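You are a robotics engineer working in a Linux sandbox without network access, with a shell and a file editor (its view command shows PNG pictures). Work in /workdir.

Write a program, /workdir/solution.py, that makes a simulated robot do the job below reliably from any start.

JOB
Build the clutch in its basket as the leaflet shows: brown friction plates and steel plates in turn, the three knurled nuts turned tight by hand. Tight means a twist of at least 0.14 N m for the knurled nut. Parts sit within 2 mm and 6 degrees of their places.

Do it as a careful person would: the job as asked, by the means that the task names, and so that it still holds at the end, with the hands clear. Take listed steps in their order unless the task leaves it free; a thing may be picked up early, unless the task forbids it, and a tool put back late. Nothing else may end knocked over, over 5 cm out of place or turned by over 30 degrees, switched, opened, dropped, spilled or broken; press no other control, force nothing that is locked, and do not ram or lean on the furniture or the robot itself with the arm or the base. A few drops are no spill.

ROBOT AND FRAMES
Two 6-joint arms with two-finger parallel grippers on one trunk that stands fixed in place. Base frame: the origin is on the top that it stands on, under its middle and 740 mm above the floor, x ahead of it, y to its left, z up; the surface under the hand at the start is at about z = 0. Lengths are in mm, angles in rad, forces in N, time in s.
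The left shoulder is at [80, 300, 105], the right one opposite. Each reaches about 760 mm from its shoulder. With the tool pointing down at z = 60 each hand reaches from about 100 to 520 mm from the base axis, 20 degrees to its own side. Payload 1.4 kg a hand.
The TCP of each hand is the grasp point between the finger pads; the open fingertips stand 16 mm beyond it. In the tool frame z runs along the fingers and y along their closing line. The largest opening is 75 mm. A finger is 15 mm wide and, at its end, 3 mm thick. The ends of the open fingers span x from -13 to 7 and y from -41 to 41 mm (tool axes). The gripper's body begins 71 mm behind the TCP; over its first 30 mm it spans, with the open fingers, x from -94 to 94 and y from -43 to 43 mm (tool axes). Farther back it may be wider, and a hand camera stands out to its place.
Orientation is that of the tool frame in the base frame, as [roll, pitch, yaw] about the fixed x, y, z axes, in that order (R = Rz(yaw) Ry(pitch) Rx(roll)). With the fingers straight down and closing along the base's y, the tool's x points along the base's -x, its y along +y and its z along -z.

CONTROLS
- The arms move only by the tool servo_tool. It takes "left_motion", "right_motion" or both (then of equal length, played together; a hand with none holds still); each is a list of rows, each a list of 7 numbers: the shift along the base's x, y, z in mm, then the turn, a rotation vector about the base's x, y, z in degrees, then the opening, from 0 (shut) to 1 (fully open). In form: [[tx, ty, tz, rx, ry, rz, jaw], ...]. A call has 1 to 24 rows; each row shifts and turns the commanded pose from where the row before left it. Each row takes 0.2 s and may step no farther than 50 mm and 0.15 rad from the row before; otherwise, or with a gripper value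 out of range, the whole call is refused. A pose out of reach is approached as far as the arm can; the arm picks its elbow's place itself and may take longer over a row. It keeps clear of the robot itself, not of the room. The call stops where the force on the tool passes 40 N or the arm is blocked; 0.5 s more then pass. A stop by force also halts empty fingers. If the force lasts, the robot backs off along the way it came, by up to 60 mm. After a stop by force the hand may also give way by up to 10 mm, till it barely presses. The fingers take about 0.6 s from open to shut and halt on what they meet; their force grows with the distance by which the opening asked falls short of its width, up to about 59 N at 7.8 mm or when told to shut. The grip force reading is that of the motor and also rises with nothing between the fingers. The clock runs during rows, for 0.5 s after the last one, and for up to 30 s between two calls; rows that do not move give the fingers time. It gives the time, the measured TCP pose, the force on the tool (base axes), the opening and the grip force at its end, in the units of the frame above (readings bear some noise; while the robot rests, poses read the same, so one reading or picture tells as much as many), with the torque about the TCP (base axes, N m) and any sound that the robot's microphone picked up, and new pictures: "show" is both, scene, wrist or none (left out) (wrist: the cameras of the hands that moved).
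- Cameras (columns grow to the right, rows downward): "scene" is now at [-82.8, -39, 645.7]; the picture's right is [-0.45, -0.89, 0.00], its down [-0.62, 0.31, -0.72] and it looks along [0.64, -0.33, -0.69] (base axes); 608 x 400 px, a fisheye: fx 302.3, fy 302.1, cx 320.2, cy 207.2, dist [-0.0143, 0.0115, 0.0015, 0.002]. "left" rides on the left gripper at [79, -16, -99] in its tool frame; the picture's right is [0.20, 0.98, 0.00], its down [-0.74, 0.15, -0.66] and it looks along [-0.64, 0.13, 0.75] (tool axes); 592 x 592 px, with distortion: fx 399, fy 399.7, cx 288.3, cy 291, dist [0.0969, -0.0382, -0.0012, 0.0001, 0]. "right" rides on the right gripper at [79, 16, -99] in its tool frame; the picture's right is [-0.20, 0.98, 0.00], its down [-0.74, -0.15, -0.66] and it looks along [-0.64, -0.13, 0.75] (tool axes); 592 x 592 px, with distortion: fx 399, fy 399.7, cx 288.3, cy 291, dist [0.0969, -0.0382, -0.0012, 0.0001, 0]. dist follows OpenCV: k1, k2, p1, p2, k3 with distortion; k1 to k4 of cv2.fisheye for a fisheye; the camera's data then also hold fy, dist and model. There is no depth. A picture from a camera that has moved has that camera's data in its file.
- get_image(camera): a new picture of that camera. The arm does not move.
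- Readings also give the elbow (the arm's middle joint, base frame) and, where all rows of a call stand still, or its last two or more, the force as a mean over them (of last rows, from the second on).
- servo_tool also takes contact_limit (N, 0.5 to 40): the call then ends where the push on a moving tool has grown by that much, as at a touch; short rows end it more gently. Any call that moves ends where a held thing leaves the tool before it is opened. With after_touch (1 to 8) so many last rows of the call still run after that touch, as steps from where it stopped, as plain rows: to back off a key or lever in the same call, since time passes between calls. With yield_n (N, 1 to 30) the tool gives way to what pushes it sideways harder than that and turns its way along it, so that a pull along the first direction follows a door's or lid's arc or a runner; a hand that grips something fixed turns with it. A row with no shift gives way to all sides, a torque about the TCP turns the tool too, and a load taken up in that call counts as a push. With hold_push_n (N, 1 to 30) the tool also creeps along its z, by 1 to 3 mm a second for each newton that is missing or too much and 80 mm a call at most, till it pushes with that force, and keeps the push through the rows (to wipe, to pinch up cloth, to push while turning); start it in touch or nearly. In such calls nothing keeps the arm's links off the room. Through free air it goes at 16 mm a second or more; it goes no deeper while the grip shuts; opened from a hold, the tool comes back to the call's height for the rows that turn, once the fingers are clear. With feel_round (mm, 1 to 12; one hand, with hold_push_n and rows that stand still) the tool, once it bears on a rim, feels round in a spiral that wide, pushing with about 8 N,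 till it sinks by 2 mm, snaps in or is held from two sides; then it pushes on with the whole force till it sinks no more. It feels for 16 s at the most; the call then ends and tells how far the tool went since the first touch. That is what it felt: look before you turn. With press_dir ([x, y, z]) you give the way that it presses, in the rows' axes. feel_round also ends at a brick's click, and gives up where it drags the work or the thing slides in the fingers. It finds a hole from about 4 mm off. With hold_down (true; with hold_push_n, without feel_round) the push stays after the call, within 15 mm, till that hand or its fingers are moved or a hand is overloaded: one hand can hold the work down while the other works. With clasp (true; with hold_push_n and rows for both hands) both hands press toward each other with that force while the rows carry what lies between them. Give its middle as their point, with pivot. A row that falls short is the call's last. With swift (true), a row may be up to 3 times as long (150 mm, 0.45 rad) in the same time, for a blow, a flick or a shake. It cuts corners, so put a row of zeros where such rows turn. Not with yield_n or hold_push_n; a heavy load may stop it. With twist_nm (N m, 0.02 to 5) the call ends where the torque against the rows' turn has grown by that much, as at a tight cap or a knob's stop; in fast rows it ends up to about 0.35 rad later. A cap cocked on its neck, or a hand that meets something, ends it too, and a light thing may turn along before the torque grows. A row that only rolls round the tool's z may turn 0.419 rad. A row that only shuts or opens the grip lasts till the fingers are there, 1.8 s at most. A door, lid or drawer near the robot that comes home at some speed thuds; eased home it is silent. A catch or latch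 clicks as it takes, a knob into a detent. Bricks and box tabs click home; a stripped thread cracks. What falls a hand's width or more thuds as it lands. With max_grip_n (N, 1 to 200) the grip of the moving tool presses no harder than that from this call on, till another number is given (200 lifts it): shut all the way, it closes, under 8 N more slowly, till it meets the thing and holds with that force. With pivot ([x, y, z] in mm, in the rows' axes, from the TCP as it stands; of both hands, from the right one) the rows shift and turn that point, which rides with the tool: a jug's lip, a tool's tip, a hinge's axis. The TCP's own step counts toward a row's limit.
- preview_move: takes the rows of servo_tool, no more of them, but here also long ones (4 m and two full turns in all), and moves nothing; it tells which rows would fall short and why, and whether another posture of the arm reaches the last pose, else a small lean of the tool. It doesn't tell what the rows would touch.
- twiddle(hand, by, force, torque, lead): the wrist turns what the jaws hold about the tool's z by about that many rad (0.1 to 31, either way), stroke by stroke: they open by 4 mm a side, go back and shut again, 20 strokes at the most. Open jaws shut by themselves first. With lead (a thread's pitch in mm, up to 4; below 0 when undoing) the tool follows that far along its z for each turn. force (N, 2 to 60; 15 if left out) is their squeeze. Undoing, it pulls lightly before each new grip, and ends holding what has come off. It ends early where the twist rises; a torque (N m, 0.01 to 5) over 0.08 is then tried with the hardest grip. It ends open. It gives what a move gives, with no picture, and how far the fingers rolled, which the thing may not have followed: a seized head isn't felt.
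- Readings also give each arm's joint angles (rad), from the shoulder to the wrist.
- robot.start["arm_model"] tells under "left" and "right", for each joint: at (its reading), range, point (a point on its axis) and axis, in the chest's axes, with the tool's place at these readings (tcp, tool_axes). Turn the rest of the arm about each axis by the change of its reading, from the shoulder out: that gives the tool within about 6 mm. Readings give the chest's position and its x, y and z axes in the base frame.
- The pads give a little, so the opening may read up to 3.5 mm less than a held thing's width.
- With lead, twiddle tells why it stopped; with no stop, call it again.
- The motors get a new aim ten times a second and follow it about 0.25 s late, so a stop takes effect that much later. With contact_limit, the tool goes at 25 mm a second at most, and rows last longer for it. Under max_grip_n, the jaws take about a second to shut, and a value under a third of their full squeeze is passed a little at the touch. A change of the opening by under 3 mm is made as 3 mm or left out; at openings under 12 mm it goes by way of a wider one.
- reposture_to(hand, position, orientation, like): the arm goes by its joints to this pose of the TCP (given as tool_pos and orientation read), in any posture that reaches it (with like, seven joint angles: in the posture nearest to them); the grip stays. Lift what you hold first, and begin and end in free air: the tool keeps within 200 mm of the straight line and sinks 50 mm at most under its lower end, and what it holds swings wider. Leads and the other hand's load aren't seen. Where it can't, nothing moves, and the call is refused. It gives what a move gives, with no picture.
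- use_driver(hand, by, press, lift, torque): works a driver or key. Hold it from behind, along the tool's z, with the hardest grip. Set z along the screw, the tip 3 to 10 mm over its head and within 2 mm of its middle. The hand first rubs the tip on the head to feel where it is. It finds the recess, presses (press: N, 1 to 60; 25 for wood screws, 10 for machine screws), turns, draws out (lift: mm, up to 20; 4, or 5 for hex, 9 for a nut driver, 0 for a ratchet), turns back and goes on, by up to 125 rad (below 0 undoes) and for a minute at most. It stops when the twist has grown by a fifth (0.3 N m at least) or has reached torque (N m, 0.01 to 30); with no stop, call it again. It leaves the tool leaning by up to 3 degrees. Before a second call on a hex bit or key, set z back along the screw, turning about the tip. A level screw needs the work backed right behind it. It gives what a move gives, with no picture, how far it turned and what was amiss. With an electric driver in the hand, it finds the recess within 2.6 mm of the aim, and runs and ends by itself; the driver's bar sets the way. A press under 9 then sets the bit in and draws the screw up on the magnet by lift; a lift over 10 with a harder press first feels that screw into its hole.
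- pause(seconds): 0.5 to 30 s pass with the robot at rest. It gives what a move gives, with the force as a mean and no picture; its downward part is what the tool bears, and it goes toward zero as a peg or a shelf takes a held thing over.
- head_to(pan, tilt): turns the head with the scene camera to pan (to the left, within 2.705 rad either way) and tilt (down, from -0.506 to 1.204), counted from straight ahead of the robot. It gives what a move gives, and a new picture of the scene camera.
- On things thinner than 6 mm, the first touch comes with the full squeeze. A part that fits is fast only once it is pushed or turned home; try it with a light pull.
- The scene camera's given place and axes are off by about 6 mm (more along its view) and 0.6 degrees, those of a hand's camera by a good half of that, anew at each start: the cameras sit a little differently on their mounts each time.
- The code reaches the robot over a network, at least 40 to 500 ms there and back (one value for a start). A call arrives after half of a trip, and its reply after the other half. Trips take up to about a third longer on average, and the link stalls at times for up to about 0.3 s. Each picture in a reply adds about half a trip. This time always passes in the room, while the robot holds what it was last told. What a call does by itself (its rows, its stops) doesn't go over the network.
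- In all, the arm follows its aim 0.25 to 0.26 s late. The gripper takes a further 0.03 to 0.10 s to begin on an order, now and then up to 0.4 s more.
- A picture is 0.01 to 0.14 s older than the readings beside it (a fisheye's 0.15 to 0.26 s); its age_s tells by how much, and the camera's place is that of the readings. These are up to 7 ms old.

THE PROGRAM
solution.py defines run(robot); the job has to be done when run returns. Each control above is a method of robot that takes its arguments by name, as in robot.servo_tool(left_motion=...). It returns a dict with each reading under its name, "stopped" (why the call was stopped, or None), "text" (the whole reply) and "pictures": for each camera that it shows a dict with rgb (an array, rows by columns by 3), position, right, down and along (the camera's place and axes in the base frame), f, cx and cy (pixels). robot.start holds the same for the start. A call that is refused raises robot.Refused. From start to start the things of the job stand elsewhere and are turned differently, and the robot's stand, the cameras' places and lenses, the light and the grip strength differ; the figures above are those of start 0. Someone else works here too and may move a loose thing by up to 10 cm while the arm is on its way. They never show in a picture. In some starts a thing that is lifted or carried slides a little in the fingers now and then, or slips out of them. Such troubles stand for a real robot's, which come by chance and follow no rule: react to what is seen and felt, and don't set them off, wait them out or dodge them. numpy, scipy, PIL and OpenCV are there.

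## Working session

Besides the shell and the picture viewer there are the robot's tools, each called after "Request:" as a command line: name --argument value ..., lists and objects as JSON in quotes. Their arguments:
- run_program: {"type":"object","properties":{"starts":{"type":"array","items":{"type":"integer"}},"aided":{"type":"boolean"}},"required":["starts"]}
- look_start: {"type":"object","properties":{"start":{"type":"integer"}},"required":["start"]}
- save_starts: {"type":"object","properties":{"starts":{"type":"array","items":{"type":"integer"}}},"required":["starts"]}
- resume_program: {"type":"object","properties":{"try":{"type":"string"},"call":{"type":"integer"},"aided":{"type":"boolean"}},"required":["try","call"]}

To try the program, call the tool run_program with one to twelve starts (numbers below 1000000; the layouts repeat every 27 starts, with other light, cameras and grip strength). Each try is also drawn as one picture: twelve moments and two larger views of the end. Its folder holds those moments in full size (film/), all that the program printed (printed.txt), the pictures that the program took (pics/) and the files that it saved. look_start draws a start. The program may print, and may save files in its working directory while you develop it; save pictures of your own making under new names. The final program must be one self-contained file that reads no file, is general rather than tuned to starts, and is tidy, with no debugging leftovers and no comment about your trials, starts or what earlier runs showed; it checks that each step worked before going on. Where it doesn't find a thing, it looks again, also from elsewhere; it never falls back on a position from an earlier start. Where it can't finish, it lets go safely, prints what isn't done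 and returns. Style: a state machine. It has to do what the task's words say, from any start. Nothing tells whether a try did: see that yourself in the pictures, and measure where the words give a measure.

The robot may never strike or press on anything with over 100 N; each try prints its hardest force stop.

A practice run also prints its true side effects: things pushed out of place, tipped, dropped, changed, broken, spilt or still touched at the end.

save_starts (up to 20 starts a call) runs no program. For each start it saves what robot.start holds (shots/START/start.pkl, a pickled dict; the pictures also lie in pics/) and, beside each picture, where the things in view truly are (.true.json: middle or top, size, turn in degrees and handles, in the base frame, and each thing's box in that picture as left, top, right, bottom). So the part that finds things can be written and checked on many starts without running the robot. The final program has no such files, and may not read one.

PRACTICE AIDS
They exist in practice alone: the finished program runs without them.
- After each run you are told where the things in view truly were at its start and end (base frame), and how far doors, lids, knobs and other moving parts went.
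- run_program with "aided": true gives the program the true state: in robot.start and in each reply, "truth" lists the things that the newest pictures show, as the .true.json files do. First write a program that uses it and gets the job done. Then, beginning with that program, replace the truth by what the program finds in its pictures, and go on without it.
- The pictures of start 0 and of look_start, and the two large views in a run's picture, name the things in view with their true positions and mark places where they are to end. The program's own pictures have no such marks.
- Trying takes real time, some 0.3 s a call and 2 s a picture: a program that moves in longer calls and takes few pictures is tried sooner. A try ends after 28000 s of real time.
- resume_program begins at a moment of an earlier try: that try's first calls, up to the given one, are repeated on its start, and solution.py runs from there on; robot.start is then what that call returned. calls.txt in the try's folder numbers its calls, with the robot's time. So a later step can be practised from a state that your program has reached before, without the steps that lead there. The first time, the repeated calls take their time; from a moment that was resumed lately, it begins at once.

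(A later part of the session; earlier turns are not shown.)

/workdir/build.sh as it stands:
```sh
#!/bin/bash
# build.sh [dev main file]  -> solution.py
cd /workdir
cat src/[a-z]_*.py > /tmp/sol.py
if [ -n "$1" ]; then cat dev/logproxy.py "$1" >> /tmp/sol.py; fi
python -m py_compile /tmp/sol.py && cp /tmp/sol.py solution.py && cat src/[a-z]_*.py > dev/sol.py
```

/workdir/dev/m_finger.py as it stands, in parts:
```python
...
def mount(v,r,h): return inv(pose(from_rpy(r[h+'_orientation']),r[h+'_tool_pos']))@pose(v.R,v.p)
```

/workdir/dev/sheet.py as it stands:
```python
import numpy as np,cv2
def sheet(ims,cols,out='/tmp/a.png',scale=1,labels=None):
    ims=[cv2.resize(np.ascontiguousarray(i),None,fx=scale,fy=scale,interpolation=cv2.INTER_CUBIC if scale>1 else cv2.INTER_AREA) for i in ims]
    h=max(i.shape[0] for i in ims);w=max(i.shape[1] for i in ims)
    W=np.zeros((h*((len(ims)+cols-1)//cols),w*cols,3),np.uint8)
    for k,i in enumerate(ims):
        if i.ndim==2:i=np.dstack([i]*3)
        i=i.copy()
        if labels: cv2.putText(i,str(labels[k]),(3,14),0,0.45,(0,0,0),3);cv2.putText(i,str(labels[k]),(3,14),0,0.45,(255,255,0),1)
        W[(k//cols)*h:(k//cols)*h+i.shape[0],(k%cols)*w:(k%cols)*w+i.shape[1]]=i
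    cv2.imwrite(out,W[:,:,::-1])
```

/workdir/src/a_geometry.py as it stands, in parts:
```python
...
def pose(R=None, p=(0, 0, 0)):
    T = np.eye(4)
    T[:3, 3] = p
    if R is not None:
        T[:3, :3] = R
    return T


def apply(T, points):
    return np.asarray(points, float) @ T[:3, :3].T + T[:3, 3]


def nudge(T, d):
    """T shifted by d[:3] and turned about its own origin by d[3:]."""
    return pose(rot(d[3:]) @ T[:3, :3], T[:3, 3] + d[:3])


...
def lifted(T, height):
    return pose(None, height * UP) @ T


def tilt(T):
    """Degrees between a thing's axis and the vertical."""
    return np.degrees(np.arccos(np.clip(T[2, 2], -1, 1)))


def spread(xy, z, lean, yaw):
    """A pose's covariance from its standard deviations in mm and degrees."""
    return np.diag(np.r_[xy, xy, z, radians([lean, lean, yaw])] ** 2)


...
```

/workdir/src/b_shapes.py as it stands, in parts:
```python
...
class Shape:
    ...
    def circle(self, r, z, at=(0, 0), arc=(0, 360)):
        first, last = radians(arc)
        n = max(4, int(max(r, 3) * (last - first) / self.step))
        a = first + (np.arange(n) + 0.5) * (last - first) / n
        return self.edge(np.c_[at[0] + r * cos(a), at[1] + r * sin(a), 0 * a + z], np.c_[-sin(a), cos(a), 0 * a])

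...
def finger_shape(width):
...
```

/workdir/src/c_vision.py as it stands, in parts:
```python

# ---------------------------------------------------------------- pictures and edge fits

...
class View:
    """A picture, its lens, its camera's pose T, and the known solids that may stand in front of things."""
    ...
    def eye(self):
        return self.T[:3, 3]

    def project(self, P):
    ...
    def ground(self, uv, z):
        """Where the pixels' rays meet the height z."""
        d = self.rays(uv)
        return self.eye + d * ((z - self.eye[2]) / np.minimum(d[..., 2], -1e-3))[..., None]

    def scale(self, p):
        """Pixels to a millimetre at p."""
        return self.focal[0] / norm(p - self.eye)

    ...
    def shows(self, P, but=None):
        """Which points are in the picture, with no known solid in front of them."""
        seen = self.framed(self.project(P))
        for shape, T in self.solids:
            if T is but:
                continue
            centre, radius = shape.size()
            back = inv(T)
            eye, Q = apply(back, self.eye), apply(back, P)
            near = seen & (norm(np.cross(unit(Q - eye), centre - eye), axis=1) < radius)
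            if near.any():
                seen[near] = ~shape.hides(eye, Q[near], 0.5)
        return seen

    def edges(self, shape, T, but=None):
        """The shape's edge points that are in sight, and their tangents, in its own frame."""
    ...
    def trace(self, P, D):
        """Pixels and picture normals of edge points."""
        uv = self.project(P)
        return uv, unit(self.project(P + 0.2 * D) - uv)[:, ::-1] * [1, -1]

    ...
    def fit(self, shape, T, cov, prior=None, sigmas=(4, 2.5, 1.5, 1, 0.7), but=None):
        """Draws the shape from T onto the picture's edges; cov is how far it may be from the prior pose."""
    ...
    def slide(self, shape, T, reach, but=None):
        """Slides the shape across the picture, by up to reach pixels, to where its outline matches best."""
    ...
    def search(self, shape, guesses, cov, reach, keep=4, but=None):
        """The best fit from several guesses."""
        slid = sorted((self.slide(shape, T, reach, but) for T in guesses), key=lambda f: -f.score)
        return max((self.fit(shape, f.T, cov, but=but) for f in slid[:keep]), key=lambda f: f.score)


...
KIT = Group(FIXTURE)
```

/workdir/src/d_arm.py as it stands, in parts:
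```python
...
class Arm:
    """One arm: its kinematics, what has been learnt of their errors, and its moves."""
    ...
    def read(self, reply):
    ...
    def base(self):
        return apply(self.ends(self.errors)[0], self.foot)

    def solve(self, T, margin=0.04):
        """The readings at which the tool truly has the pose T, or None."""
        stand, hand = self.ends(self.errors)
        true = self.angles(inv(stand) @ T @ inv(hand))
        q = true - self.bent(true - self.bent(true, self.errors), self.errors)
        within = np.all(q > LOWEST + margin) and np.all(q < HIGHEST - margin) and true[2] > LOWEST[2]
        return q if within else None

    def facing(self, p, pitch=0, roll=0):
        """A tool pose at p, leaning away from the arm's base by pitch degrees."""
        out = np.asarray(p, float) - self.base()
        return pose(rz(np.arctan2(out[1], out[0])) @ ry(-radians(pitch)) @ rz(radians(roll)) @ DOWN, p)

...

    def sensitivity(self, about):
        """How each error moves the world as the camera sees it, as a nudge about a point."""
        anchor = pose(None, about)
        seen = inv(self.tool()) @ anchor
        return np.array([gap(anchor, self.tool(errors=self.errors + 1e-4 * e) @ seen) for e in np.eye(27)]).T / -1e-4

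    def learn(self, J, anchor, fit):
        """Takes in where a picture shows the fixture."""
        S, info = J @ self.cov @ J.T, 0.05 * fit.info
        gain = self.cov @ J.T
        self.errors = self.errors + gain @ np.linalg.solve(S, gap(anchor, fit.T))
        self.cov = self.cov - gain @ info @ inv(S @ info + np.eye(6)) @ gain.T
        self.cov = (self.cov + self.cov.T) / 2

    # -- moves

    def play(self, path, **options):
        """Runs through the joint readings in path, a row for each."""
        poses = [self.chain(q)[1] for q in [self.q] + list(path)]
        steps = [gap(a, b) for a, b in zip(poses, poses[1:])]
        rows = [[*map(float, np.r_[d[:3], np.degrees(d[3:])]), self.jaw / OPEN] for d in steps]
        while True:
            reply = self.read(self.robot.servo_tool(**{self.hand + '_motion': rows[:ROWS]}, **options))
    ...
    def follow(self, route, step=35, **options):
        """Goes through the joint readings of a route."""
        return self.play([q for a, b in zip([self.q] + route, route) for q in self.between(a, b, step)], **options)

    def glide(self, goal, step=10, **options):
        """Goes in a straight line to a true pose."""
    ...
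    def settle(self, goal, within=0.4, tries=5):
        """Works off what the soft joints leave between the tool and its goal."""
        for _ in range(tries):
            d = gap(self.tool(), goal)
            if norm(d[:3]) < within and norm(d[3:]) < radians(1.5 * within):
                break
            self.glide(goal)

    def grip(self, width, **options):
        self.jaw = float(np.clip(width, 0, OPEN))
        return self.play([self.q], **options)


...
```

```bash
cd /workdir; python - <<'E'
import re
s=open('src/c_vision.py').read()
s=s.replace("""        for shape, T in self.solids:
            if T is but:
                continue""","""        for owner, shape, T in self.solids:
            if owner is but:
                continue""")
s=s.replace('"""Which points are in the picture, with no known solid in front of them."""','"""Which points are in the picture, with no known solid (but those of one owner) in front of them."""')
open('src/c_vision.py','w').write(s)
s=open('src/d_arm.py').read()
a=s.index("    def sensitivity");b=s.index("    # -- moves")
s=s[:a]+'''    def sensitivity(self):
        """How each error moves the fixture as the hand's camera sees it."""
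        back = inv(self.tool())
        return np.array([gap(pose(), self.tool(errors=self.errors + 1e-4 * e) @ back) for e in np.eye(27)]).T / -1e-4

    def learn(self, J, fit):
        """Takes in where a picture shows the fixture."""
        S, gain, info = J @ self.cov @ J.T, self.cov @ J.T, 0.05 * fit.info
        self.errors = self.errors + gain @ np.linalg.solve(S, gap(pose(), fit.T))
        self.cov = self.cov - gain @ info @ inv(S @ info + np.eye(6)) @ gain.T
        self.cov = (self.cov + self.cov.T) / 2

'''+s[b:]
open('src/d_arm.py','w').write(s)
E
cat > dev/logproxy.py <<'E'

# ======== dev only
import pickle as _pk, time as _tm, os as _os
class Proxy:
    def __init__(s, robot):
        s._r = robot; s.start = robot.start; s.Refused = robot.Refused; s.n = 0; s._f = open('calls.pkl', 'wb'); s.last = robot.start
        _pk.dump(('start', {}, robot.start), s._f)
    def __getattr__(s, name):
        f = getattr(s._r, name)
        def call(**kw):
            s.n += 1
            try: r = f(**kw)
            except s._r.Refused as e:
                _pk.dump((name, kw, str(e)), s._f); s._f.flush(); raise
            q = dict(r)
            if q.get('pictures'): q['pictures'] = {k: {**v, 'rgb': cv2.imencode('.png', v['rgb'])[1]} for k, v in q['pictures'].items()}
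            _pk.dump((name, kw, q), s._f); s._f.flush(); s.last = r
            return r
        return call
np.set_printoptions(precision=2, suppress=True, linewidth=170)
def draw(view, shape, T, img=None, scale=2, col=(0, 255, 0), but=None):
    if img is None: img = cv2.resize(view.rgb, None, fx=scale, fy=scale, interpolation=cv2.INTER_CUBIC)
    P, _ = view.edges(shape, T, but)
    if len(P):
        for u in (view.project(apply(T, P)) + .5) * scale - .5: cv2.circle(img, (int(u[0] * 16), int(u[1] * 16)), 12, col, -1, cv2.LINE_AA, 4)
    return img
E
cat > dev/exp_common.py <<'E'
class Lab:
    def __init__(s, robot):
        s.robot = robot = Proxy(robot); s.parts = {}; s.k = 0
        b = [t for t in robot.start['truth'] if 'basket' in t['name']][0]
        s.stand = inv(pose(rz(radians(b['yaw'] + 90)), b['centre'][:2] + [0]))
        s.arm = arm = Arm(robot, 'right'); arm.stand = s.stand
        v = View(robot.start['pictures']['right'])
        f = v.search(finger_shape(arm.width), [arm.reading], spread(7, 7, .35, .35), 30)
        arm.mount = inv(f.T) @ v.T; print('mount', f.score, arm.mount[:3, 3])
    def put(s, v):
        tool = s.arm.tool(); v.T = tool @ s.arm.mount
        v.solids = [(s.arm, finger_shape(s.arm.width), tool)] + [(KIT, a, b) for a, b in FIXTURE] + [(k, p[0].shape, p[1]) for k, p in s.parts.items()]
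        if s.held: v.solids.append(('held', s.held[0].shape, tool @ s.held[1]))
    held = None
    def look(s):
        arm = s.arm; v = View(arm.play([arm.q], show='wrist')['pictures']['right']); s.put(v)
        for rep in range(2):
            J = arm.sensitivity(); S = J @ arm.cov @ J.T
            c = v.ground([296, 200], 20); A = np.c_[np.eye(3), -np.cross(np.eye(3), c).T * -1]
            A = np.c_[np.eye(3), np.cross(np.eye(3), c).T]
            px = np.sqrt(np.trace(A @ S @ A.T)) * v.scale(c)
            if not arm.calibrated:
                rng = np.random.default_rng(0)
                slid = sorted((v.slide(BASKET, nudge(pose(), d), 90, KIT) for d in rng.multivariate_normal(np.zeros(6), S, 16)), key=lambda f: -f.score)
                f = max((v.fit(KIT, g.T, S, pose(), (6, 4, 4, 2.5, 1.5, 1, .7), KIT) for g in slid[:4]), key=lambda f: f.score)
            else:
                T = v.slide(KIT, pose(), int(2.5 * px), KIT).T if px > 6 else pose()
                f = v.fit(KIT, T, S, pose(), but=KIT)
            d = gap(pose(), f.T)
            print('   #%d kit px %.1f score %.2f n %d shift %s' % (s.robot.n, px, f.score, f.count, A @ d))
            if f.score > .35 and f.count > 60:
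                if px > 6 and rep == 0:
                    cov = arm.cov; arm.learn(J, f); arm.cov = cov * .1 if not arm.calibrated else arm.cov; arm.calibrated = True; s.put(v); continue
                arm.learn(J, f); s.put(v)
            break
        return v
    def go(s, T, settle=True):
        q = s.arm.solve(T); assert q is not None, 'unreachable'
        r = s.arm.follow([q])
        if r['stopped']: print('STOP', r['stopped'])
        if settle: s.arm.settle(T, 1.5)
    def save(s, img):
        s.k += 1; cv2.imwrite('v%02d.png' % s.k, img[::-1, ::-1, ::-1])
    def find(s, kind, p, cov=None, v=None, reach=40, but=None):
        v = v or s.look()
        g = [pose(rz(radians(a)), p) for a in (np.arange(0, kind.fold, 6) if kind.fold else [0])]
        f = v.search(kind.shape, g, spread(8, 3, 4, 6) if cov is None else cov, reach, but=but)
        print('   %s score %.2f n %d at %s tilt %.1f yaw %.1f' % (kind.name, f.score, f.count, f.T[:3, 3], tilt(f.T), np.degrees(np.arctan2(f.T[1, 0], f.T[0, 0]))))
        s.save(draw(v, kind.shape, f.T, but=but)); return f.T
    def inhand(s, v=None):
        v = v or s.look(); kind, H = s.held; tool = s.arm.tool()
        f = v.fit(kind.shape, tool @ H, spread(2, 2, 3, 3), sigmas=(6, 4, 2.5, 1.5, 1, .7), but='held'); N = inv(tool) @ f.T
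        d = gap(H, N); print('   in hand score %.2f n %d change %s deg %s width %.1f' % (f.score, f.count, d[:3], np.degrees(d[3:]), s.arm.width))
        s.held = kind, N; s.save(draw(v, kind.shape, f.T, but='held')); return f
    def report(s, goal, tag=''):
        d = gap(goal, s.arm.tool()); print('   #%d %s off %s deg %s force %s' % (s.robot.n, tag, d[:3], np.degrees(d[3:]), s.arm.force))
    def begin(s):
        arm = s.arm
        s.go(arm.facing([0, -120, 135], 0), False)
        s.go(arm.facing([-10, -10, 150], 0), False); s.look()
        s.go(arm.facing([-10, -10, 135], 0, 70), False); s.look()
        s.go(arm.facing([-10, -10, 135], 0, -70), False); s.look()
        s.go(arm.facing([20, 120, 130], 20, 0), False); s.look()
        print(arm.errors[:3], np.degrees(arm.errors[6:15]))
E
cat > dev/exp1.py <<'E'
exec(open('/workdir/dev/exp_common.py').read())
def run(robot):
    L = Lab(robot); arm = L.arm; L.begin()
    def plate(kind, at, inside):
        print(kind.name, inside)
        p = np.array([*at, 12 + kind.half])
        L.go(lifted(arm.facing(p, 8), 115), False)
        L.go(lifted(arm.facing(p), 55)); T = L.find(kind, p)
        best = None
        for a in range(0, 360, kind.fold):
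            a = a + (30 if kind is FRICTION else 0)
            if inside and kind is FRICTION: 
                yaw = np.degrees(np.arctan2(T[1, 0], T[0, 0])); a = a - yaw
            r = 0 if inside else (48 if kind is FRICTION else 43)
            for sg in (1, -1):
                G = pose(rz(radians(a - 90)), [0, 0, 0]) @ pose(DOWN if sg > 0 else rz(pi) @ DOWN, [0, r, 16 - kind.half - 2])
                W = T @ G; q = arm.solve(W)
                ang = np.degrees(np.arctan2(W[1, 1], W[0, 1])) % 60
                if q is None or arm.solve(lifted(W, 45)) is None or not 15 < ang < 45: continue
                c = abs(q[5]) + norm(W[:2, 3] - arm.base()[:2]) / 1000
                if best is None or c < best[0]: best = c, G, a
        _, G, a = best; W = T @ G
        arm.grip(52 if inside else 32)
        L.go(lifted(W, 40)); arm.glide(lifted(W, 12)); arm.settle(lifted(W, 12)); L.report(lifted(W, 12), 'over')
        arm.glide(W, 5); L.report(W, 'down'); arm.settle(W, .5); L.report(W, 'settled')
        r = arm.grip(75 if inside else 0); print('   width', arm.width, r['right_grip_force'], r['stopped'])
        L.held = kind, inv(arm.tool()) @ T
        r = arm.glide(lifted(W, 40)); print(r['text'][:200] if r['stopped'] else '')
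        L.inhand()
        L.go(lifted(arm.facing(W[:3, 3], 15), 110), False)
        H = L.held[1]; opts = []
        for b in range(0, 360, kind.fold):
            D = pose(rz(radians(b)), [0, 0, 60.5 + kind.half]); W = D @ inv(H); q = arm.solve(W)
            ang = np.degrees(np.arctan2(W[1, 1], W[0, 1])) % 60
            if q is not None and arm.solve(lifted(W, 50)) is not None and (inside or 20 < ang < 40): opts.append((abs(q[5]), b))
        D = pose(rz(radians(min(opts)[1])), [0, 0, 60.5 + kind.half])
        L.go(lifted(D @ inv(H), 50)); L.inhand()
        for h in (12, 3):
            W = lifted(D @ inv(L.held[1]), h); arm.glide(W); arm.settle(W); L.report(W, 'h%d' % h); L.inhand()
        W = D @ inv(L.held[1]); arm.glide(W); arm.settle(W); L.report(W, 'release')
        r = arm.grip(arm.width + (-8 if inside else 8)); L.held = None; print(r['text'][-300:])
        arm.glide(lifted(W, 50)); arm.grip(75); L.go(arm.facing([0, 0, 125]))
        L.find(kind, [0, 0, L.z + kind.half], spread(3, 8, 4, 6), reach=20); L.z += 2 * kind.half
    L.z = 36.5
    plate(FRICTION, (-110, 165), True)
    plate(STEEL, (30, -165), True)
    plate(FRICTION, (-110, -165), False)
    plate(STEEL, (-110, -305), False)
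E
./build.sh dev/exp1.py
```

```text
(no output)
```

Request:
run_program --starts '[1]' --aided true

```text
start 1: the program crashed; ended at 192 s after 136 calls; force stops 0; side effects: none; picture: runs/009_start1/film.png
truly, at the start (base frame, mm): friction plate middle [180.0, 65.0, 14.0], turned -90.0 degrees; steel clutch plate middle [180.0, -405.0, 13.0], turned -86.0 degrees; friction plate middle [180.0, -265.0, 14.0], turned -96.0 degrees; steel clutch plate middle [320.0, 65.0, 13.0], turned -78.0 degrees; friction plate middle [180.0, 205.0, 14.0], turned -102.0 degrees; steel clutch plate middle [320.0, -265.0, 13.0], turned -70.0 degrees; friction plate middle [320.0, 205.0, 14.0], turned -108.0 degrees; pressure plate middle [320.0, -481.0, 17.0], turned -155.0 degrees; release bearing middle [329.0, -207.0, 13.0], turned 99.0 degrees; clutch spring middle [408.0, -48.0, 14.0], turned -3.0 degrees; clutch spring middle [541.0, 278.0, 14.0], turned -103.0 degrees; clutch spring middle [180.0, 321.0, 14.0], turned 114.0 degrees; knurled nut middle [433.0, -170.0, 7.0], turned 153.0 degrees; knurled nut middle [432.0, -287.0, 19.0], turned 164.0 degrees; knurled nut middle [481.0, -345.0, 7.0], turned 142.0 degrees; clutch basket middle [290.0, -100.0, 55.0], turned -90.0 degrees
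truly, at the end (base frame, mm): friction plate middle [290.0, -101.0, 38.0], turned -90.0 degrees; steel clutch plate middle [180.0, -405.0, 13.0], turned -86.0 degrees; friction plate middle [180.0, -265.0, 14.0], turned -96.0 degrees; steel clutch plate middle [320.0, 65.0, 13.0], turned -78.0 degrees; friction plate middle [180.0, 205.0, 14.0], turned -102.0 degrees; steel clutch plate middle [318.0, -267.0, 13.0], turned -70.0 degrees; friction plate middle [320.0, 205.0, 14.0], turned -108.0 degrees; pressure plate middle [320.0, -481.0, 17.0], turned -155.0 degrees; release bearing middle [331.0, -184.0, 5.0], turned -106.0 degrees; lifter pin middle [422.0, -124.0, 10.0], turned 6.0 degrees; clutch spring middle [408.0, -48.0, 14.0], turned -3.0 degrees; clutch spring middle [541.0, 278.0, 14.0], turned -103.0 degrees; clutch spring middle [180.0, 321.0, 14.0], turned 114.0 degrees; knurled nut middle [433.0, -170.0, 7.0], turned 153.0 degrees; knurled nut middle [432.0, -287.0, 19.0], turned 164.0 degrees; knurled nut middle [481.0, -345.0, 7.0], turned 142.0 degrees
.34 2.52] deg [-0.07 -0.21  0.05] force [ 2.8  0.  12. ]
   width 74.6 0.2 None

   #81 kit px 4.6 score 0.59 n 401 shift [ 0.61 -0.62  0.21]
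   in hand score 0.23 n 428 change [-0.91  4.94  3.81] deg [ 3.27  4.05 -3.7 ] width 74.9
   #85 kit px 2.7 score 0.52 n 1580 shift [ 0.16  0.16 -0.09]
   in hand score 0.13 n 417 change [-1.69  1.68 -0.89] deg [ 0.13 -4.9   0.58] width 74.9
   #91 h12 off [0.61 1.06 1.67] deg [ 0.04 -0.25  0.04] force [4.7 3.1 1.2]
   #92 kit px 2.6 score 0.50 n 1457 shift [-0.41  0.72  0.19]
   in hand score 0.19 n 408 change [-0.3   1.    1.53] deg [1.05 8.92 6.11] width 74.9
   #98 h3 off [ 0.62  0.89 -0.8 ] deg [ 0.24 -0.14  0.04] force [1.1 1.9 0.5]
   #99 kit px 2.6 score 0.49 n 1456 shift [ 1.27  0.3  -0.23]
   in hand score 0.21 n 396 change [-0.18 -0.44 -3.8 ] deg [-0.28  2.47 -2.57] width 74.9
   #100 release off [-0.14 -0.   -0.1 ] deg [0.22 0.07 0.14] force [6.  3.5 1.8]
.0
right_joint angles: [0.611, 0.157, 0.0, 1.848, 1.011, 1.466, 0.077]
right_elbow: [110.2, -265.0, 366.1]
right joints allow a turn about the tool's z of: [2.094, -2.269]
chest position: [0.1, 0.1, 104.9]
chest axes: [[1.0, 0.0, 0.0], [0.0, 1.0, 0.0], [0.0, 0.0, 1.0]]
head pan, tilt: [0.162, 0.983]
   #105 kit px 2.5 score 0.52 n 2153 shift [-0.83 -0.56  0.2 ]
   steel plate score 0.52 n 147 at [ 1.16 -0.56 35.54] tilt 0.2 yaw -0.7
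friction plate False
   #113 kit px 3.8 score 0.51 n 831 shift [-0.13  0.33 -0.02]
   friction plate score 0.66 n 657 at [-110.13 -164.91   14.44] tilt 0.5 yaw 54.1
   #126 over off [ 5.09 45.57 42.41] deg [ 0.09 -1.38 21.32] force [2.6 2.1 4.6]
   #127 down off [ 5.09 45.57 54.41] deg [ 0.09 -1.38 21.32] force [2.2 1.8 4.7]
   #132 settled off [ 5.09 45.57 54.41] deg [ 0.09 -1.38 21.32] force [3.3 0.9 5. ]
   width 0.0 41.3 None

   #135 kit px 1.7 score 0.51 n 1370 shift [ 0.08 -0.19  0.2 ]
   in hand score 0.67 n 622 change [0.08 0.   0.04] deg [ 0.15  0.23 -0.02] width 0.0
Traceback (most recent call last):
  File "solution.py", line 773, in run
    plate(FRICTION, (-110, -165), False)
    ~~~~~^^^^^^^^^^^^^^^^^^^^^^^^^^^^^^^
  File "solution.py", line 762, in plate
    D = pose(rz(radians(min(opts)[1])), [0, 0, 60.5 + kind.half])
                        ~~~^^^^^^
ValueError: min() iterable argument is empty
```

```bash
cd /workdir; head -48 runs/009_start1/printed.txt | cut -c1-170; cat > dev/calls.py <<'E'
import pickle,cv2,numpy as np
def load(d):
    out=[];f=open(f'/workdir/runs/{d}/calls.pkl','rb')
    while True:
        try: n,kw,r=pickle.load(f)
        except Exception: return out
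        if isinstance(r,dict):
            for v in (r.get('pictures') or {}).values():
                if v['rgb'].ndim<3: v['rgb']=cv2.imdecode(v['rgb'],1)
        out.append((n,kw,r))
E
python - <<'E'
import sys;sys.path.insert(0,'/workdir/dev')
from calls import *
C=load('009_start1')
for k in (115,116,127): print(k,C[k][1],C[k][2]['text'][:420],'\n')
E
```

```text
mount 0.7244187405138663 [ 74.65  17.   -94.73]
   #3 kit px 63.2 score 0.53 n 2398 shift [ -4.49 -14.72  -3.71]
   #3 kit px 20.1 score 0.53 n 2397 shift [-0.27  0.23 -0.04]
   #5 kit px 3.4 score 0.53 n 2697 shift [1.13 0.38 0.34]
   #7 kit px 3.3 score 0.53 n 2231 shift [-0.92  0.97 -0.16]
   #9 kit px 3.4 score 0.55 n 723 shift [1.44 1.24 2.49]
[-11.38  -0.49  -4.14] [ 0.85 -0.47 -0.76 -2.78  0.68  1.45  0.07  0.02  0.03]
friction plate True
   #12 kit px 5.2 score 0.53 n 626 shift [0.57 0.36 2.11]
   friction plate score 0.67 n 656 at [-109.97  164.93   13.94] tilt 0.3 yaw 0.1
   #22 over off [1.02 0.55 0.72] deg [-0.07 -0.26  0.18] force [2.3 5.7 1.2]
   #23 down off [-1.16  0.19  2.02] deg [0.05 0.08 0.3 ] force [-0.8 -3.8 -0.4]
   #28 settled off [ 0.07 -0.88 -0.95] deg [-0.02  0.15 -0.09] force [ 0.6 -0.1 -0.9]
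   width 69.1 0.1 None

   #31 kit px 4.2 score 0.47 n 619 shift [-0.02  0.29  1.12]
   in hand score 0.67 n 548 change [-1.49 -0.39 -1.06] deg [-0.35 -0.03  0.12] width 69.1
   #36 kit px 2.9 score 0.55 n 1581 shift [-0.43  0.4   0.11]
   in hand score 0.63 n 548 change [ 0.06 -0.01  0.15] deg [-0.06  0.05  0.02] width 69.1
   #40 h12 off [0.16 0.17 0.16] deg [-0.    0.09  0.04] force [-2.3 -0.7 -0.8]
   #41 kit px 2.7 score 0.53 n 1472 shift [ 1.51 -0.21 -0.32]
   in hand score 0.64 n 507 change [0.05 0.01 0.1 ] deg [-0.06  0.02  0.02] width 69.4
   #47 h3 off [-0.28  0.13  0.6 ] deg [-0.05 -0.03 -0.28] force [-0.4 -0.8 -0.7]
   #48 kit px 2.4 score 0.54 n 1406 shift [0.28 0.62 0.11]
   in hand score 0.66 n 490 change [0.07 0.02 0.14] deg [-0.07 -0.    0.01] width 69.4
   #54 release off [-0.86  0.22  0.25] deg [-0.01  0.03 -0.1 ] force [-0.8 -1.5  2.4]
.2
right_joint angles: [0.726, 0.344, 0.0, 1.635, 1.236, 1.56, -0.344]
right_elbow: [141.1, -228.3, 353.9]
right joints allow a turn about the tool's z of: [2.443, -1.745]
chest position: [0.1, 0.1, 104.9]
chest axes: [[1.0, 0.0, 0.0], [0.0, 1.0, 0.0], [0.0, 0.0, 1.0]]
head pan, tilt: [0.162, 0.983]
   #60 kit px 2.7 score 0.52 n 2147 shift [-0.14 -0.74  0.05]
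   friction plate score 0.59 n 399 at [ 0.03 -1.18 37.9 ] tilt 0.2 yaw 0.2
steel plate True
   #64 kit px 4.6 score 0.53 n 496 shift [ 1.4   0.83 -0.82]
   steel plate score 0.71 n 456 at [  29.8  -164.91   13.71] tilt 0.3 yaw 20.1
   #72 over off [-0.6  -0.2  -0.83] deg [-0.19  0.31 -0.1 ] force [ 0.5  0.  -0.6]
   #73 down off [ 0.37 -0.3   2.66] deg [-0.07 -0.19  0.17] force [1.3 0.2 4.1]
   #78 settled off [0.49 0.34 2.52] deg [-0.07 -0.21  0.05] force [ 2.8  0.  12. ]
   width 74.6 0.2 None

   #81 kit px 4.6 score 0.59 n 401 shift [ 0.61 -0.62  0.21]
   in hand score 0.23 n 428 change [-0.91  4.94  3.81] deg [ 3.27  4.05 -3.7 ] width 74.9
   #85 kit px 2.7 score 0.52 n 1580 shift [ 0.16  0.16 -0.09]
   in hand score 0.13 n 417 change [-1.69  1.68 -0.89] deg [ 0.13 -4.9   0.58] width 74.9
   #91 h12 off [0.61 1.06 1.67] deg [ 0.04 -0.25  0.04] force [4.7 3.1 1.2]
115 {'right_motion': [[-0.26778142187859544, -13.731704971594752, -4.688525966192401, -0.19761921519373765, 0.4467826795858165, -7.101907562771218, 0.4266666666666667], [-1.8963886159797028, -13.280310228575274, -4.657979805097824, -0.1513449339542571, 0.4649229577412504, -7.101008937867721, 0.4266666666666667], [-3.4249985265030602, -12.630735865380416, -4.62552873260654, -0.1034239831781491, 0.4783388477744575, -7.100066202701904, 0.4266666666666667]]} clock: 167.6
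left_tool_pos: [396.9, 296.7, 124.6]
left_orientation: [-3.138, -0.024, 3.141]
left_ft_force: [0.1, -0.2, -0.6]
left_moment: [0.04, -0.02, -0.01]
left_width: 74.9
left_grip_force: 0.0
left_joint angles: [0.007, 0.452, 0.0, 1.274, 1.44, 1.567, 0.007]
left_elbow: [194.9, 298.9, 341.9]
right_tool_pos: [179.4, -269.1, 81.1]
right_orientation: [3.126, -0.051, -2.856]
right_ft_force: [3.6, 1.2, 3.7]
right_mome 

116 {'right_motion': [[-1.2700298704533566, -7.981773057782959, -2.8014678890585003, -0.10110099279531502, 0.2764251476961963, -4.262590800149165, 0.4266666666666667], [-1.1987133870240712, -7.943196685294765, -2.7980531834152487, -0.09464827233517514, 0.2786690686052273, -4.26159633708268, 0.4266666666666667], [-1.1215527432369754, -7.91590955349227, -2.7944862660732497, -0.08951046216713263, 0.2801679876032098, -4.260533119541664, 0.4266666666666667], [-1.0406029085784212, -7.901381994863755, -2.7908434777827154, -0.0859360822036676, 0.2812023728924703, -4.259408376053817, 0.4266666666666667], [-0.9582696550685341, -7.900489774116636, -2.7871836875670226, -0.08407248207951219, 0.28211178082059474, -4.258232700953882, 0.4266666666666667]]} clock: 168.7
left_tool_pos: [396.9, 296.7, 124.6]
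left_orientation: [-3.138, -0.024, 3.141]
left_ft_force: [-0.1, -0.2, 0.0]
left_moment: [0.02, -0.01, 0.03]
left_width: 74.9
left_grip_force: 0.2
left_joint angles: [0.007, 0.452, 0.0, 1.274, 1.44, 1.567, 0.007]
left_elbow: [194.9, 298.9, 341.9]
right_tool_pos: [179.4, -269.1, 81.1]
right_orientation: [3.126, -0.051, -2.856]
right_ft_force: [2.2, 0.5, 3.6]
right_momen 

127 {'right_motion': [[-0.46538693952297194, -2.6663611369007754, -3.5974681018086017, -0.03464127648648908, 0.09182837152199036, -1.4209655859844197, 0.4266666666666667], [-0.4582853536865912, -2.6610713894841638, -3.5966438760567883, -0.03381976203341699, 0.09215262876970627, -1.4208614342259496, 0.4266666666666667], [-0.4508944656003848, -2.6561056738929665, -3.5957910930564765, -0.03303384163643093, 0.09243974715063139, -1.4207545636228236, 0.4266666666666667], [-0.4432345897136827, -2.6514904985224916, -3.594910070534638, -0.03228804723604463, 0.09269290844234503, -1.4206450054798798, 0.4266666666666667], [-0.43532249189678396, -2.6472500310109126, -3.5940008151937093, -0.031586456171525536, 0.0929144443590776, -1.4205328033207787, 0.4266666666666667], [-0.42717698612966615, -2.6434072692213135, -3.5930633488006265, -0.03093293504211573, 0.09310706870249397, -1.420418013670128, 0.4266666666666667], [-0.4188188355012983, -2.639983781025819, -3.5920977220360726, -0.030331085561754026, 0.09327386098357272, -1.4203007065960225, 0.4266666666666667], [-0.41027061986511626, -2.636999452915802, -3.5911040324723444, -0.029784191816087924, 0.093418242967071, -1.42018096612037, 0.4266666666666667], [-0.40155657125129096, -2.6344722529655655, -3.590082446854211, -0.029295170144556244, 0.09354394822884786, -1.4200588904786207, 0.4266666666666667], [-0.3927023791506201, -2.632418013561221, -3.5890332277244568, -0.028866522875930705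, 0.09365498502283302, -1.4199345922127404, 0.4266666666666667], [-0.3837349687821927, -2.6308502390002104, -3.587956764293409, -0.028500297108629235, 0.09375559296669504, -1.4198081980839328, 0.4266666666666667], [-0.3746822564056629, -2.6297799425487938, -3.586853607256103, -0.028198049645436048, 0.09385019425727231, -1.4196798487954558, 0.4266666666666667], [-0.3655728865937533, -2.6292155168085856, -3.585724507083171, -0.027960819066782053, 0.09394334031946822, -1.4195496985198346, 0.4266666666666667], [-0.35643595707534814, -2.629162640363006, -3.5845704550775963, -0.02778910576035784, 0.09403965495856416, -1.4194179142293426, 0.4266666666666667], [-0.34730073728658795, -2.629624222606026, -3.5833927262719953, -0.027682860523103644, 0.09414377522037984, -1.41928467483357, 0.4266666666666667]]} clock: 181.0
left_tool_pos: [396.9, 296.8, 124.6]
left_orientation: [-3.138, -0.024, 3.141]
left_ft_force: [0.0, -0.1, 0.8]
left_moment: [0.01, -0.01, 0.01]
left_width: 74.9
left_grip_force: 0.0
left_joint angles: [0.007, 0.452, 0.0, 1.274, 1.44, 1.567, 0.007]
left_elbow: [194.9, 298.9, 341.9]
right_tool_pos: [179.4, -269.1, 81.1]
right_orientation: [3.126, -0.051, -2.856]
right_ft_force: [2.2, 1.8, 4.7]
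right_moment 
```

```bash
cd /workdir; python - <<'E'
import sys;sys.path.insert(0,'/workdir/dev')
from calls import *
from sheet import *
C=load('009_start1')
for k in (114,115,116): print(k,C[k][2]['stopped'],'|',[l for l in C[k][2]['text'].split('\n') if not l.startswith(('left','right_','chest','head','clock'))])
print(C[116][2].keys())
ims=[cv2.imread(f'runs/009_start1/v{k:02d}.png')[300:,:,::-1] for k in (1,2,5,6,7,8)]
sheet(ims,3,scale=.5)
E
```

```text
114 None | ["right joints allow a turn about the tool's z of: [2.269, 0.0]"]
115 None | ["right hand out of reach, approached as far as the arm can: row 1 (row 1: the arm would meet the robot's body; short by 15.0 mm and 0.122 rad)", "right joints allow a turn about the tool's z of: [2.269, 0.0]"]
116 None | ["right hand out of reach, approached as far as the arm can: row 1 (row 1: the arm would meet the robot's body; short by 8.0 mm and 0.07 rad)", "right joints allow a turn about the tool's z of: [2.269, 0.0]"]
dict_keys(['stopped', 'text', 'clock', 'left_tool_pos', 'left_orientation', 'left_ft_force', 'left_moment', 'left_width', 'left_grip_force', 'left_joint angles', 'left_elbow', 'right_tool_pos', 'right_orientation', 'right_ft_force', 'right_moment', 'right_width', 'right_grip_force', 'right_joint angles', 'right_elbow', 'right hand out of reach, approached as far as the arm can', "right joints allow a turn about the tool's z of", 'chest position', 'chest axes', 'head pan, tilt', 'truth', 'pictures'])
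```

View /tmp/a.png

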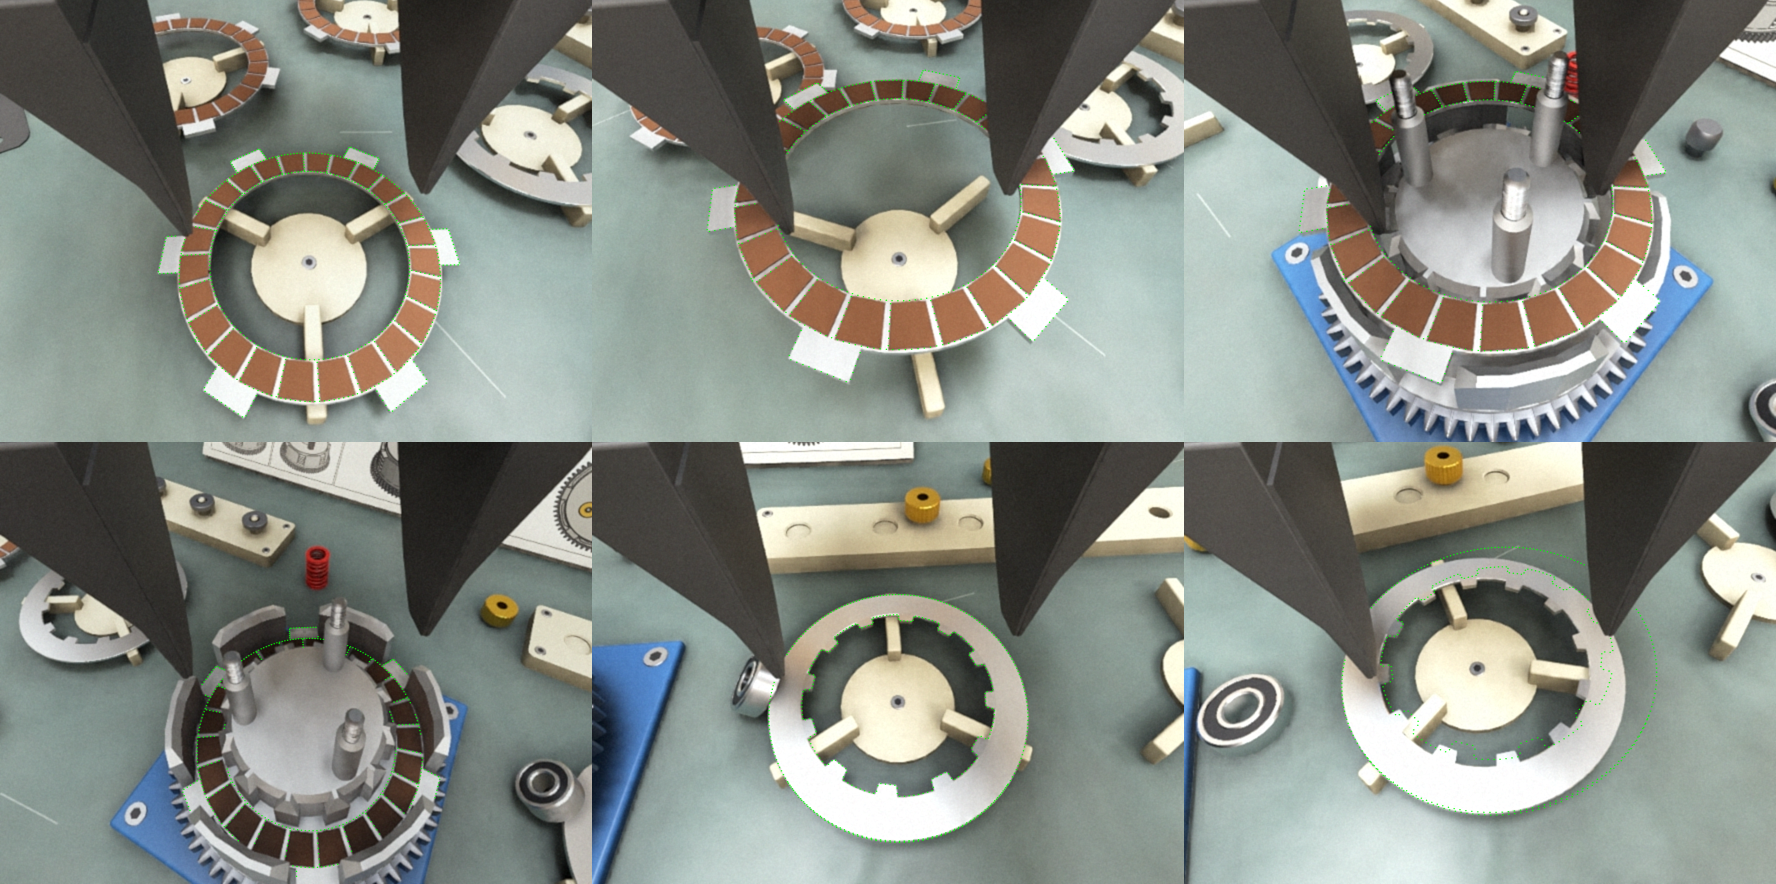

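```bash
cd /workdir; cat > solution.py <<'E'
import time
def run(robot):
    print('t0',time.time()%1000)
    c=[robot.start['clock']]
    def t(tag,f,**k):
        a=time.time();r=f(**k);print(tag,'wall %.2f sim %.2f'%(time.time()-a,r['clock']-c[0]));c[0]=r['clock']
    for i in range(2):
        t('still',robot.servo_tool,right_motion=[[0,0,0,0,0,0,1]])
        t('small',robot.servo_tool,right_motion=[[0,0,2,0,0,0,1]])
        t('long',robot.servo_tool,right_motion=[[-2,0,1,0,0,0,1]]*20)
        t('pic',robot.servo_tool,right_motion=[[0,0,0,0,0,0,1]],show='wrist')
        t('pause',robot.pause,seconds=4)
        a=time.time();r=robot.get_image(camera='right');print('img',time.time()-a,list(r))
    print('t1',time.time()%1000)
E
```

```text
(no output)
```

Request:
run_program --starts '[1,28,55,9]'

```text
start 1: the program ran to its end; ended at 28 s after 12 calls; force stops 0; side effects: none; picture: runs/010_start1/film.png
truly, at the start (base frame, mm): friction plate middle [180.0, 65.0, 14.0], turned -90.0 degrees; steel clutch plate middle [180.0, -405.0, 13.0], turned -86.0 degrees; friction plate middle [180.0, -265.0, 14.0], turned -96.0 degrees; steel clutch plate middle [320.0, 65.0, 13.0], turned -78.0 degrees; friction plate middle [180.0, 205.0, 14.0], turned -102.0 degrees; steel clutch plate middle [320.0, -265.0, 13.0], turned -70.0 degrees; friction plate middle [320.0, 205.0, 14.0], turned -108.0 degrees; pressure plate middle [320.0, -481.0, 17.0], turned -155.0 degrees; release bearing middle [329.0, -207.0, 13.0], turned 99.0 degrees; clutch spring middle [408.0, -48.0, 14.0], turned -3.0 degrees; clutch spring middle [541.0, 278.0, 14.0], turned -103.0 degrees; clutch spring middle [180.0, 321.0, 14.0], turned 114.0 degrees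; knurled nut middle [433.0, -170.0, 7.0], turned 153.0 degrees; knurled nut middle [432.0, -287.0, 19.0], turned 164.0 degrees; knurled nut middle [481.0, -345.0, 7.0], turned 142.0 degrees; clutch basket middle [290.0, -100.0, 55.0], turned -90.0 degrees
truly, at the end (base frame, mm): friction plate middle [180.0, 65.0, 14.0], turned -90.0 degrees; steel clutch plate middle [180.0, -405.0, 13.0], turned -86.0 degrees; friction plate middle [180.0, -265.0, 14.0], turned -96.0 degrees; steel clutch plate middle [320.0, 65.0, 13.0], turned -78.0 degrees; friction plate middle [180.0, 205.0, 14.0], turned -102.0 degrees; steel clutch plate middle [320.0, -265.0, 13.0], turned -70.0 degrees; friction plate middle [320.0, 205.0, 14.0], turned -108.0 degrees; pressure plate middle [320.0, -481.0, 17.0], turned -155.0 degrees; release bearing middle [329.0, -207.0, 13.0], turned 99.0 degrees; lifter pin middle [422.0, -124.0, 10.0], turned 6.0 degrees; clutch spring middle [408.0, -48.0, 14.0], turned -3.0 degrees; clutch spring middle [541.0, 278.0, 14.0], turned -103.0 degrees; clutch spring middle [180.0, 321.0, 14.0], turned 114.0 degrees; knurled nut middle [433.0, -170.0, 7.0], turned 153.0 degrees; knurled nut middle [432.0, -287.0, 19.0], turned 164.0 degrees; knurled nut middle [481.0, -345.0, 7.0], turned 142.0 degrees
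t0 850.8487684726715
still wall 1.61 sim 0.90
small wall 1.59 sim 1.20
long wall 8.40 sim 4.90
pic wall 5.69 sim 1.10
pause wall 7.30 sim 5.10
img 4.105514287948608 ['stopped', 'text', 'taken', 'pictures']
still wall 1.79 sim 1.80
small wall 1.97 sim 1.10
long wall 9.19 sim 4.90
pic wall 5.11 sim 1.10
pause wall 7.51 sim 5.10
img 3.7526285648345947 ['stopped', 'text', 'taken', 'pictures']
t1 908.8688127994537

start 28: the program ran to its end; ended at 25 s after 12 calls; force stops 0; side effects: none; picture: runs/010_start28/film.png
truly, at the start (base frame, mm): friction plate middle [180.0, 65.0, 14.0], turned -90.0 degrees; friction plate middle [180.0, -265.0, 14.0], turned -96.0 degrees; steel clutch plate middle [320.0, 65.0, 13.0], turned -78.0 degrees; friction plate middle [180.0, 205.0, 14.0], turned -102.0 degrees; steel clutch plate middle [320.0, -265.0, 13.0], turned -70.0 degrees; friction plate middle [320.0, 205.0, 14.0], turned -108.0 degrees; pressure plate middle [320.0, -481.0, 17.0], turned -155.0 degrees; release bearing middle [329.0, -207.0, 13.0], turned 99.0 degrees; clutch spring middle [408.0, -48.0, 14.0], turned -3.0 degrees; clutch spring middle [541.0, 278.0, 14.0], turned -103.0 degrees; clutch spring middle [180.0, 321.0, 14.0], turned 114.0 degrees; knurled nut middle [433.0, -170.0, 7.0], turned 153.0 degrees; knurled nut middle [432.0, -287.0, 19.0], turned 164.0 degrees; knurled nut middle [481.0, -345.0, 7.0], turned 142.0 degrees; clutch basket middle [290.0, -100.0, 55.0], turned -90.0 degrees; leaflet middle [604.0, -80.0, 133.0], turned -90.0 degrees
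truly, at the end (base frame, mm): friction plate middle [180.0, 65.0, 14.0], turned -90.0 degrees; steel clutch plate middle [180.0, -405.0, 13.0], turned -86.0 degrees; friction plate middle [180.0, -265.0, 14.0], turned -96.0 degrees; steel clutch plate middle [320.0, 65.0, 13.0], turned -78.0 degrees; friction plate middle [180.0, 205.0, 14.0], turned -102.0 degrees; steel clutch plate middle [320.0, -265.0, 13.0], turned -70.0 degrees; friction plate middle [320.0, 205.0, 14.0], turned -108.0 degrees; pressure plate middle [320.0, -481.0, 17.0], turned -155.0 degrees; release bearing middle [329.0, -207.0, 13.0], turned 99.0 degrees; lifter pin middle [422.0, -124.0, 10.0], turned 6.0 degrees; clutch spring middle [408.0, -48.0, 14.0], turned -3.0 degrees; clutch spring middle [541.0, 278.0, 14.0], turned -103.0 degrees; clutch spring middle [180.0, 321.0, 14.0], turned 114.0 degrees; knurled nut middle [433.0, -170.0, 7.0], turned 153.0 degrees; knurled nut middle [432.0, -287.0, 19.0], turned 164.0 degrees; knurled nut middle [481.0, -345.0, 7.0], turned 142.0 degrees
t0 850.1124317646027
still wall 1.42 sim 0.80
small wall 1.10 sim 1.00
long wall 8.14 sim 4.80
pic wall 4.91 sim 0.90
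pause wall 6.07 sim 4.80
img 4.356635332107544 ['stopped', 'text', 'taken', 'pictures']
still wall 1.62 sim 1.20
small wall 1.58 sim 0.90
long wall 7.17 sim 4.70
pic wall 4.96 sim 0.90
pause wall 7.35 sim 4.80
img 3.5469443798065186 ['stopped', 'text', 'taken', 'pictures']
t1 902.3484320640564

start 55: the program ran to its end; ended at 26 s after 12 calls; force stops 0; side effects: none; picture: runs/010_start55/film.png
truly, at the start (base frame, mm): friction plate middle [180.0, 65.0, 14.0], turned -90.0 degrees; friction plate middle [180.0, -265.0, 14.0], turned -96.0 degrees; steel clutch plate middle [320.0, 65.0, 13.0], turned -78.0 degrees; friction plate middle [180.0, 205.0, 14.0], turned -102.0 degrees; steel clutch plate middle [320.0, -265.0, 13.0], turned -70.0 degrees; friction plate middle [320.0, 205.0, 14.0], turned -108.0 degrees; pressure plate middle [320.0, -481.0, 17.0], turned -155.0 degrees; release bearing middle [329.0, -207.0, 13.0], turned 99.0 degrees; clutch spring middle [408.0, -48.0, 14.0], turned -3.0 degrees; clutch spring middle [541.0, 278.0, 14.0], turned -103.0 degrees; clutch spring middle [180.0, 321.0, 14.0], turned 114.0 degrees; knurled nut middle [433.0, -170.0, 7.0], turned 153.0 degrees; knurled nut middle [432.0, -287.0, 19.0], turned 164.0 degrees; knurled nut middle [481.0, -345.0, 7.0], turned 142.0 degrees; clutch basket middle [290.0, -100.0, 55.0], turned -90.0 degrees; leaflet middle [604.0, -80.0, 133.0], turned -90.0 degrees
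truly, at the end (base frame, mm): friction plate middle [180.0, 65.0, 14.0], turned -90.0 degrees; steel clutch plate middle [180.0, -405.0, 13.0], turned -86.0 degrees; friction plate middle [180.0, -265.0, 14.0], turned -96.0 degrees; steel clutch plate middle [320.0, 65.0, 13.0], turned -78.0 degrees; friction plate middle [180.0, 205.0, 14.0], turned -102.0 degrees; steel clutch plate middle [320.0, -265.0, 13.0], turned -70.0 degrees; friction plate middle [320.0, 205.0, 14.0], turned -108.0 degrees; pressure plate middle [320.0, -481.0, 17.0], turned -155.0 degrees; release bearing middle [329.0, -207.0, 13.0], turned 99.0 degrees; lifter pin middle [422.0, -124.0, 10.0], turned 6.0 degrees; clutch spring middle [408.0, -48.0, 14.0], turned -3.0 degrees; clutch spring middle [541.0, 278.0, 14.0], turned -103.0 degrees; clutch spring middle [180.0, 321.0, 14.0], turned 114.0 degrees; knurled nut middle [433.0, -170.0, 7.0], turned 153.0 degrees; knurled nut middle [432.0, -287.0, 19.0], turned 164.0 degrees; knurled nut middle [481.0, -345.0, 7.0], turned 142.0 degrees
t0 850.4926693439484
still wall 1.58 sim 0.90
small wall 1.63 sim 1.00
long wall 7.60 sim 4.80
pic wall 5.34 sim 1.00
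pause wall 7.86 sim 4.90
img 4.2379443645477295 ['stopped', 'text', 'taken', 'pictures']
still wall 1.58 sim 1.40
small wall 1.44 sim 1.00
long wall 7.04 sim 4.80
pic wall 5.00 sim 1.00
pause wall 6.02 sim 5.00
img 3.6210520267486572 ['stopped', 'text', 'taken', 'pictures']
t1 903.4275200366974

start 9: the program ran to its end; ended at 23 s after 12 calls; force stops 0; side effects: none; picture: runs/010_start9/film.png
truly, at the start (base frame, mm): friction plate middle [180.0, 65.0, 14.0], turned -90.0 degrees; steel clutch plate middle [180.0, -405.0, 13.0], turned -86.0 degrees; friction plate middle [180.0, -265.0, 14.0], turned -96.0 degrees; steel clutch plate middle [320.0, 65.0, 13.0], turned -78.0 degrees; friction plate middle [180.0, 205.0, 14.0], turned -102.0 degrees; steel clutch plate middle [320.0, -265.0, 13.0], turned -70.0 degrees; friction plate middle [320.0, 205.0, 14.0], turned -108.0 degrees; pressure plate middle [272.0, -346.0, 19.0], turned 65.0 degrees; release bearing middle [404.0, -56.0, 5.0], turned -1.0 degrees; clutch spring middle [369.0, 378.0, 14.0], turned 145.0 degrees; clutch spring middle [541.0, 158.0, 14.0], turned 76.0 degrees; clutch spring middle [557.0, 330.0, 14.0], turned -155.0 degrees; knurled nut middle [425.0, -130.0, 7.0], turned 98.0 degrees; knurled nut middle [390.0, -276.0, 10.0], turned 32.0 degrees; knurled nut middle [425.0, -315.0, 17.0], turned -90.0 degrees; clutch basket middle [290.0, -100.0, 55.0], turned -90.0 degrees
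truly, at the end (base frame, mm): friction plate middle [180.0, 65.0, 14.0], turned -90.0 degrees; steel clutch plate middle [180.0, -405.0, 13.0], turned -86.0 degrees; friction plate middle [180.0, -265.0, 14.0], turned -96.0 degrees; steel clutch plate middle [320.0, 65.0, 13.0], turned -78.0 degrees; friction plate middle [180.0, 205.0, 14.0], turned -102.0 degrees; steel clutch plate middle [320.0, -265.0, 13.0], turned -70.0 degrees; friction plate middle [320.0, 205.0, 14.0], turned -108.0 degrees; pressure plate middle [272.0, -346.0, 19.0], turned 65.0 degrees; release bearing middle [404.0, -56.0, 5.0], turned -1.0 degrees; lifter pin middle [354.0, -518.0, 10.0], turned -107.0 degrees; clutch spring middle [369.0, 378.0, 14.0], turned 145.0 degrees; clutch spring middle [541.0, 158.0, 14.0], turned 76.0 degrees; clutch spring middle [557.0, 330.0, 14.0], turned -155.0 degrees; knurled nut middle [425.0, -130.0, 7.0], turned 98.0 degrees; knurled nut middle [390.0, -276.0, 10.0], turned 32.0 degrees; knurled nut middle [425.0, -315.0, 17.0], turned -90.0 degrees
t0 850.6476409435272
still wall 1.18 sim 0.80
small wall 1.05 sim 0.80
long wall 6.90 sim 4.50
pic wall 4.55 sim 0.80
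pause wall 6.16 sim 4.60
img 3.6509628295898438 ['stopped', 'text', 'taken', 'pictures']
still wall 1.68 sim 0.90
small wall 1.01 sim 0.80
long wall 6.95 sim 4.60
pic wall 4.50 sim 0.80
pause wall 5.97 sim 4.60
img 3.294646978378296 ['stopped', 'text', 'taken', 'pictures']
t1 897.5548846721649
```

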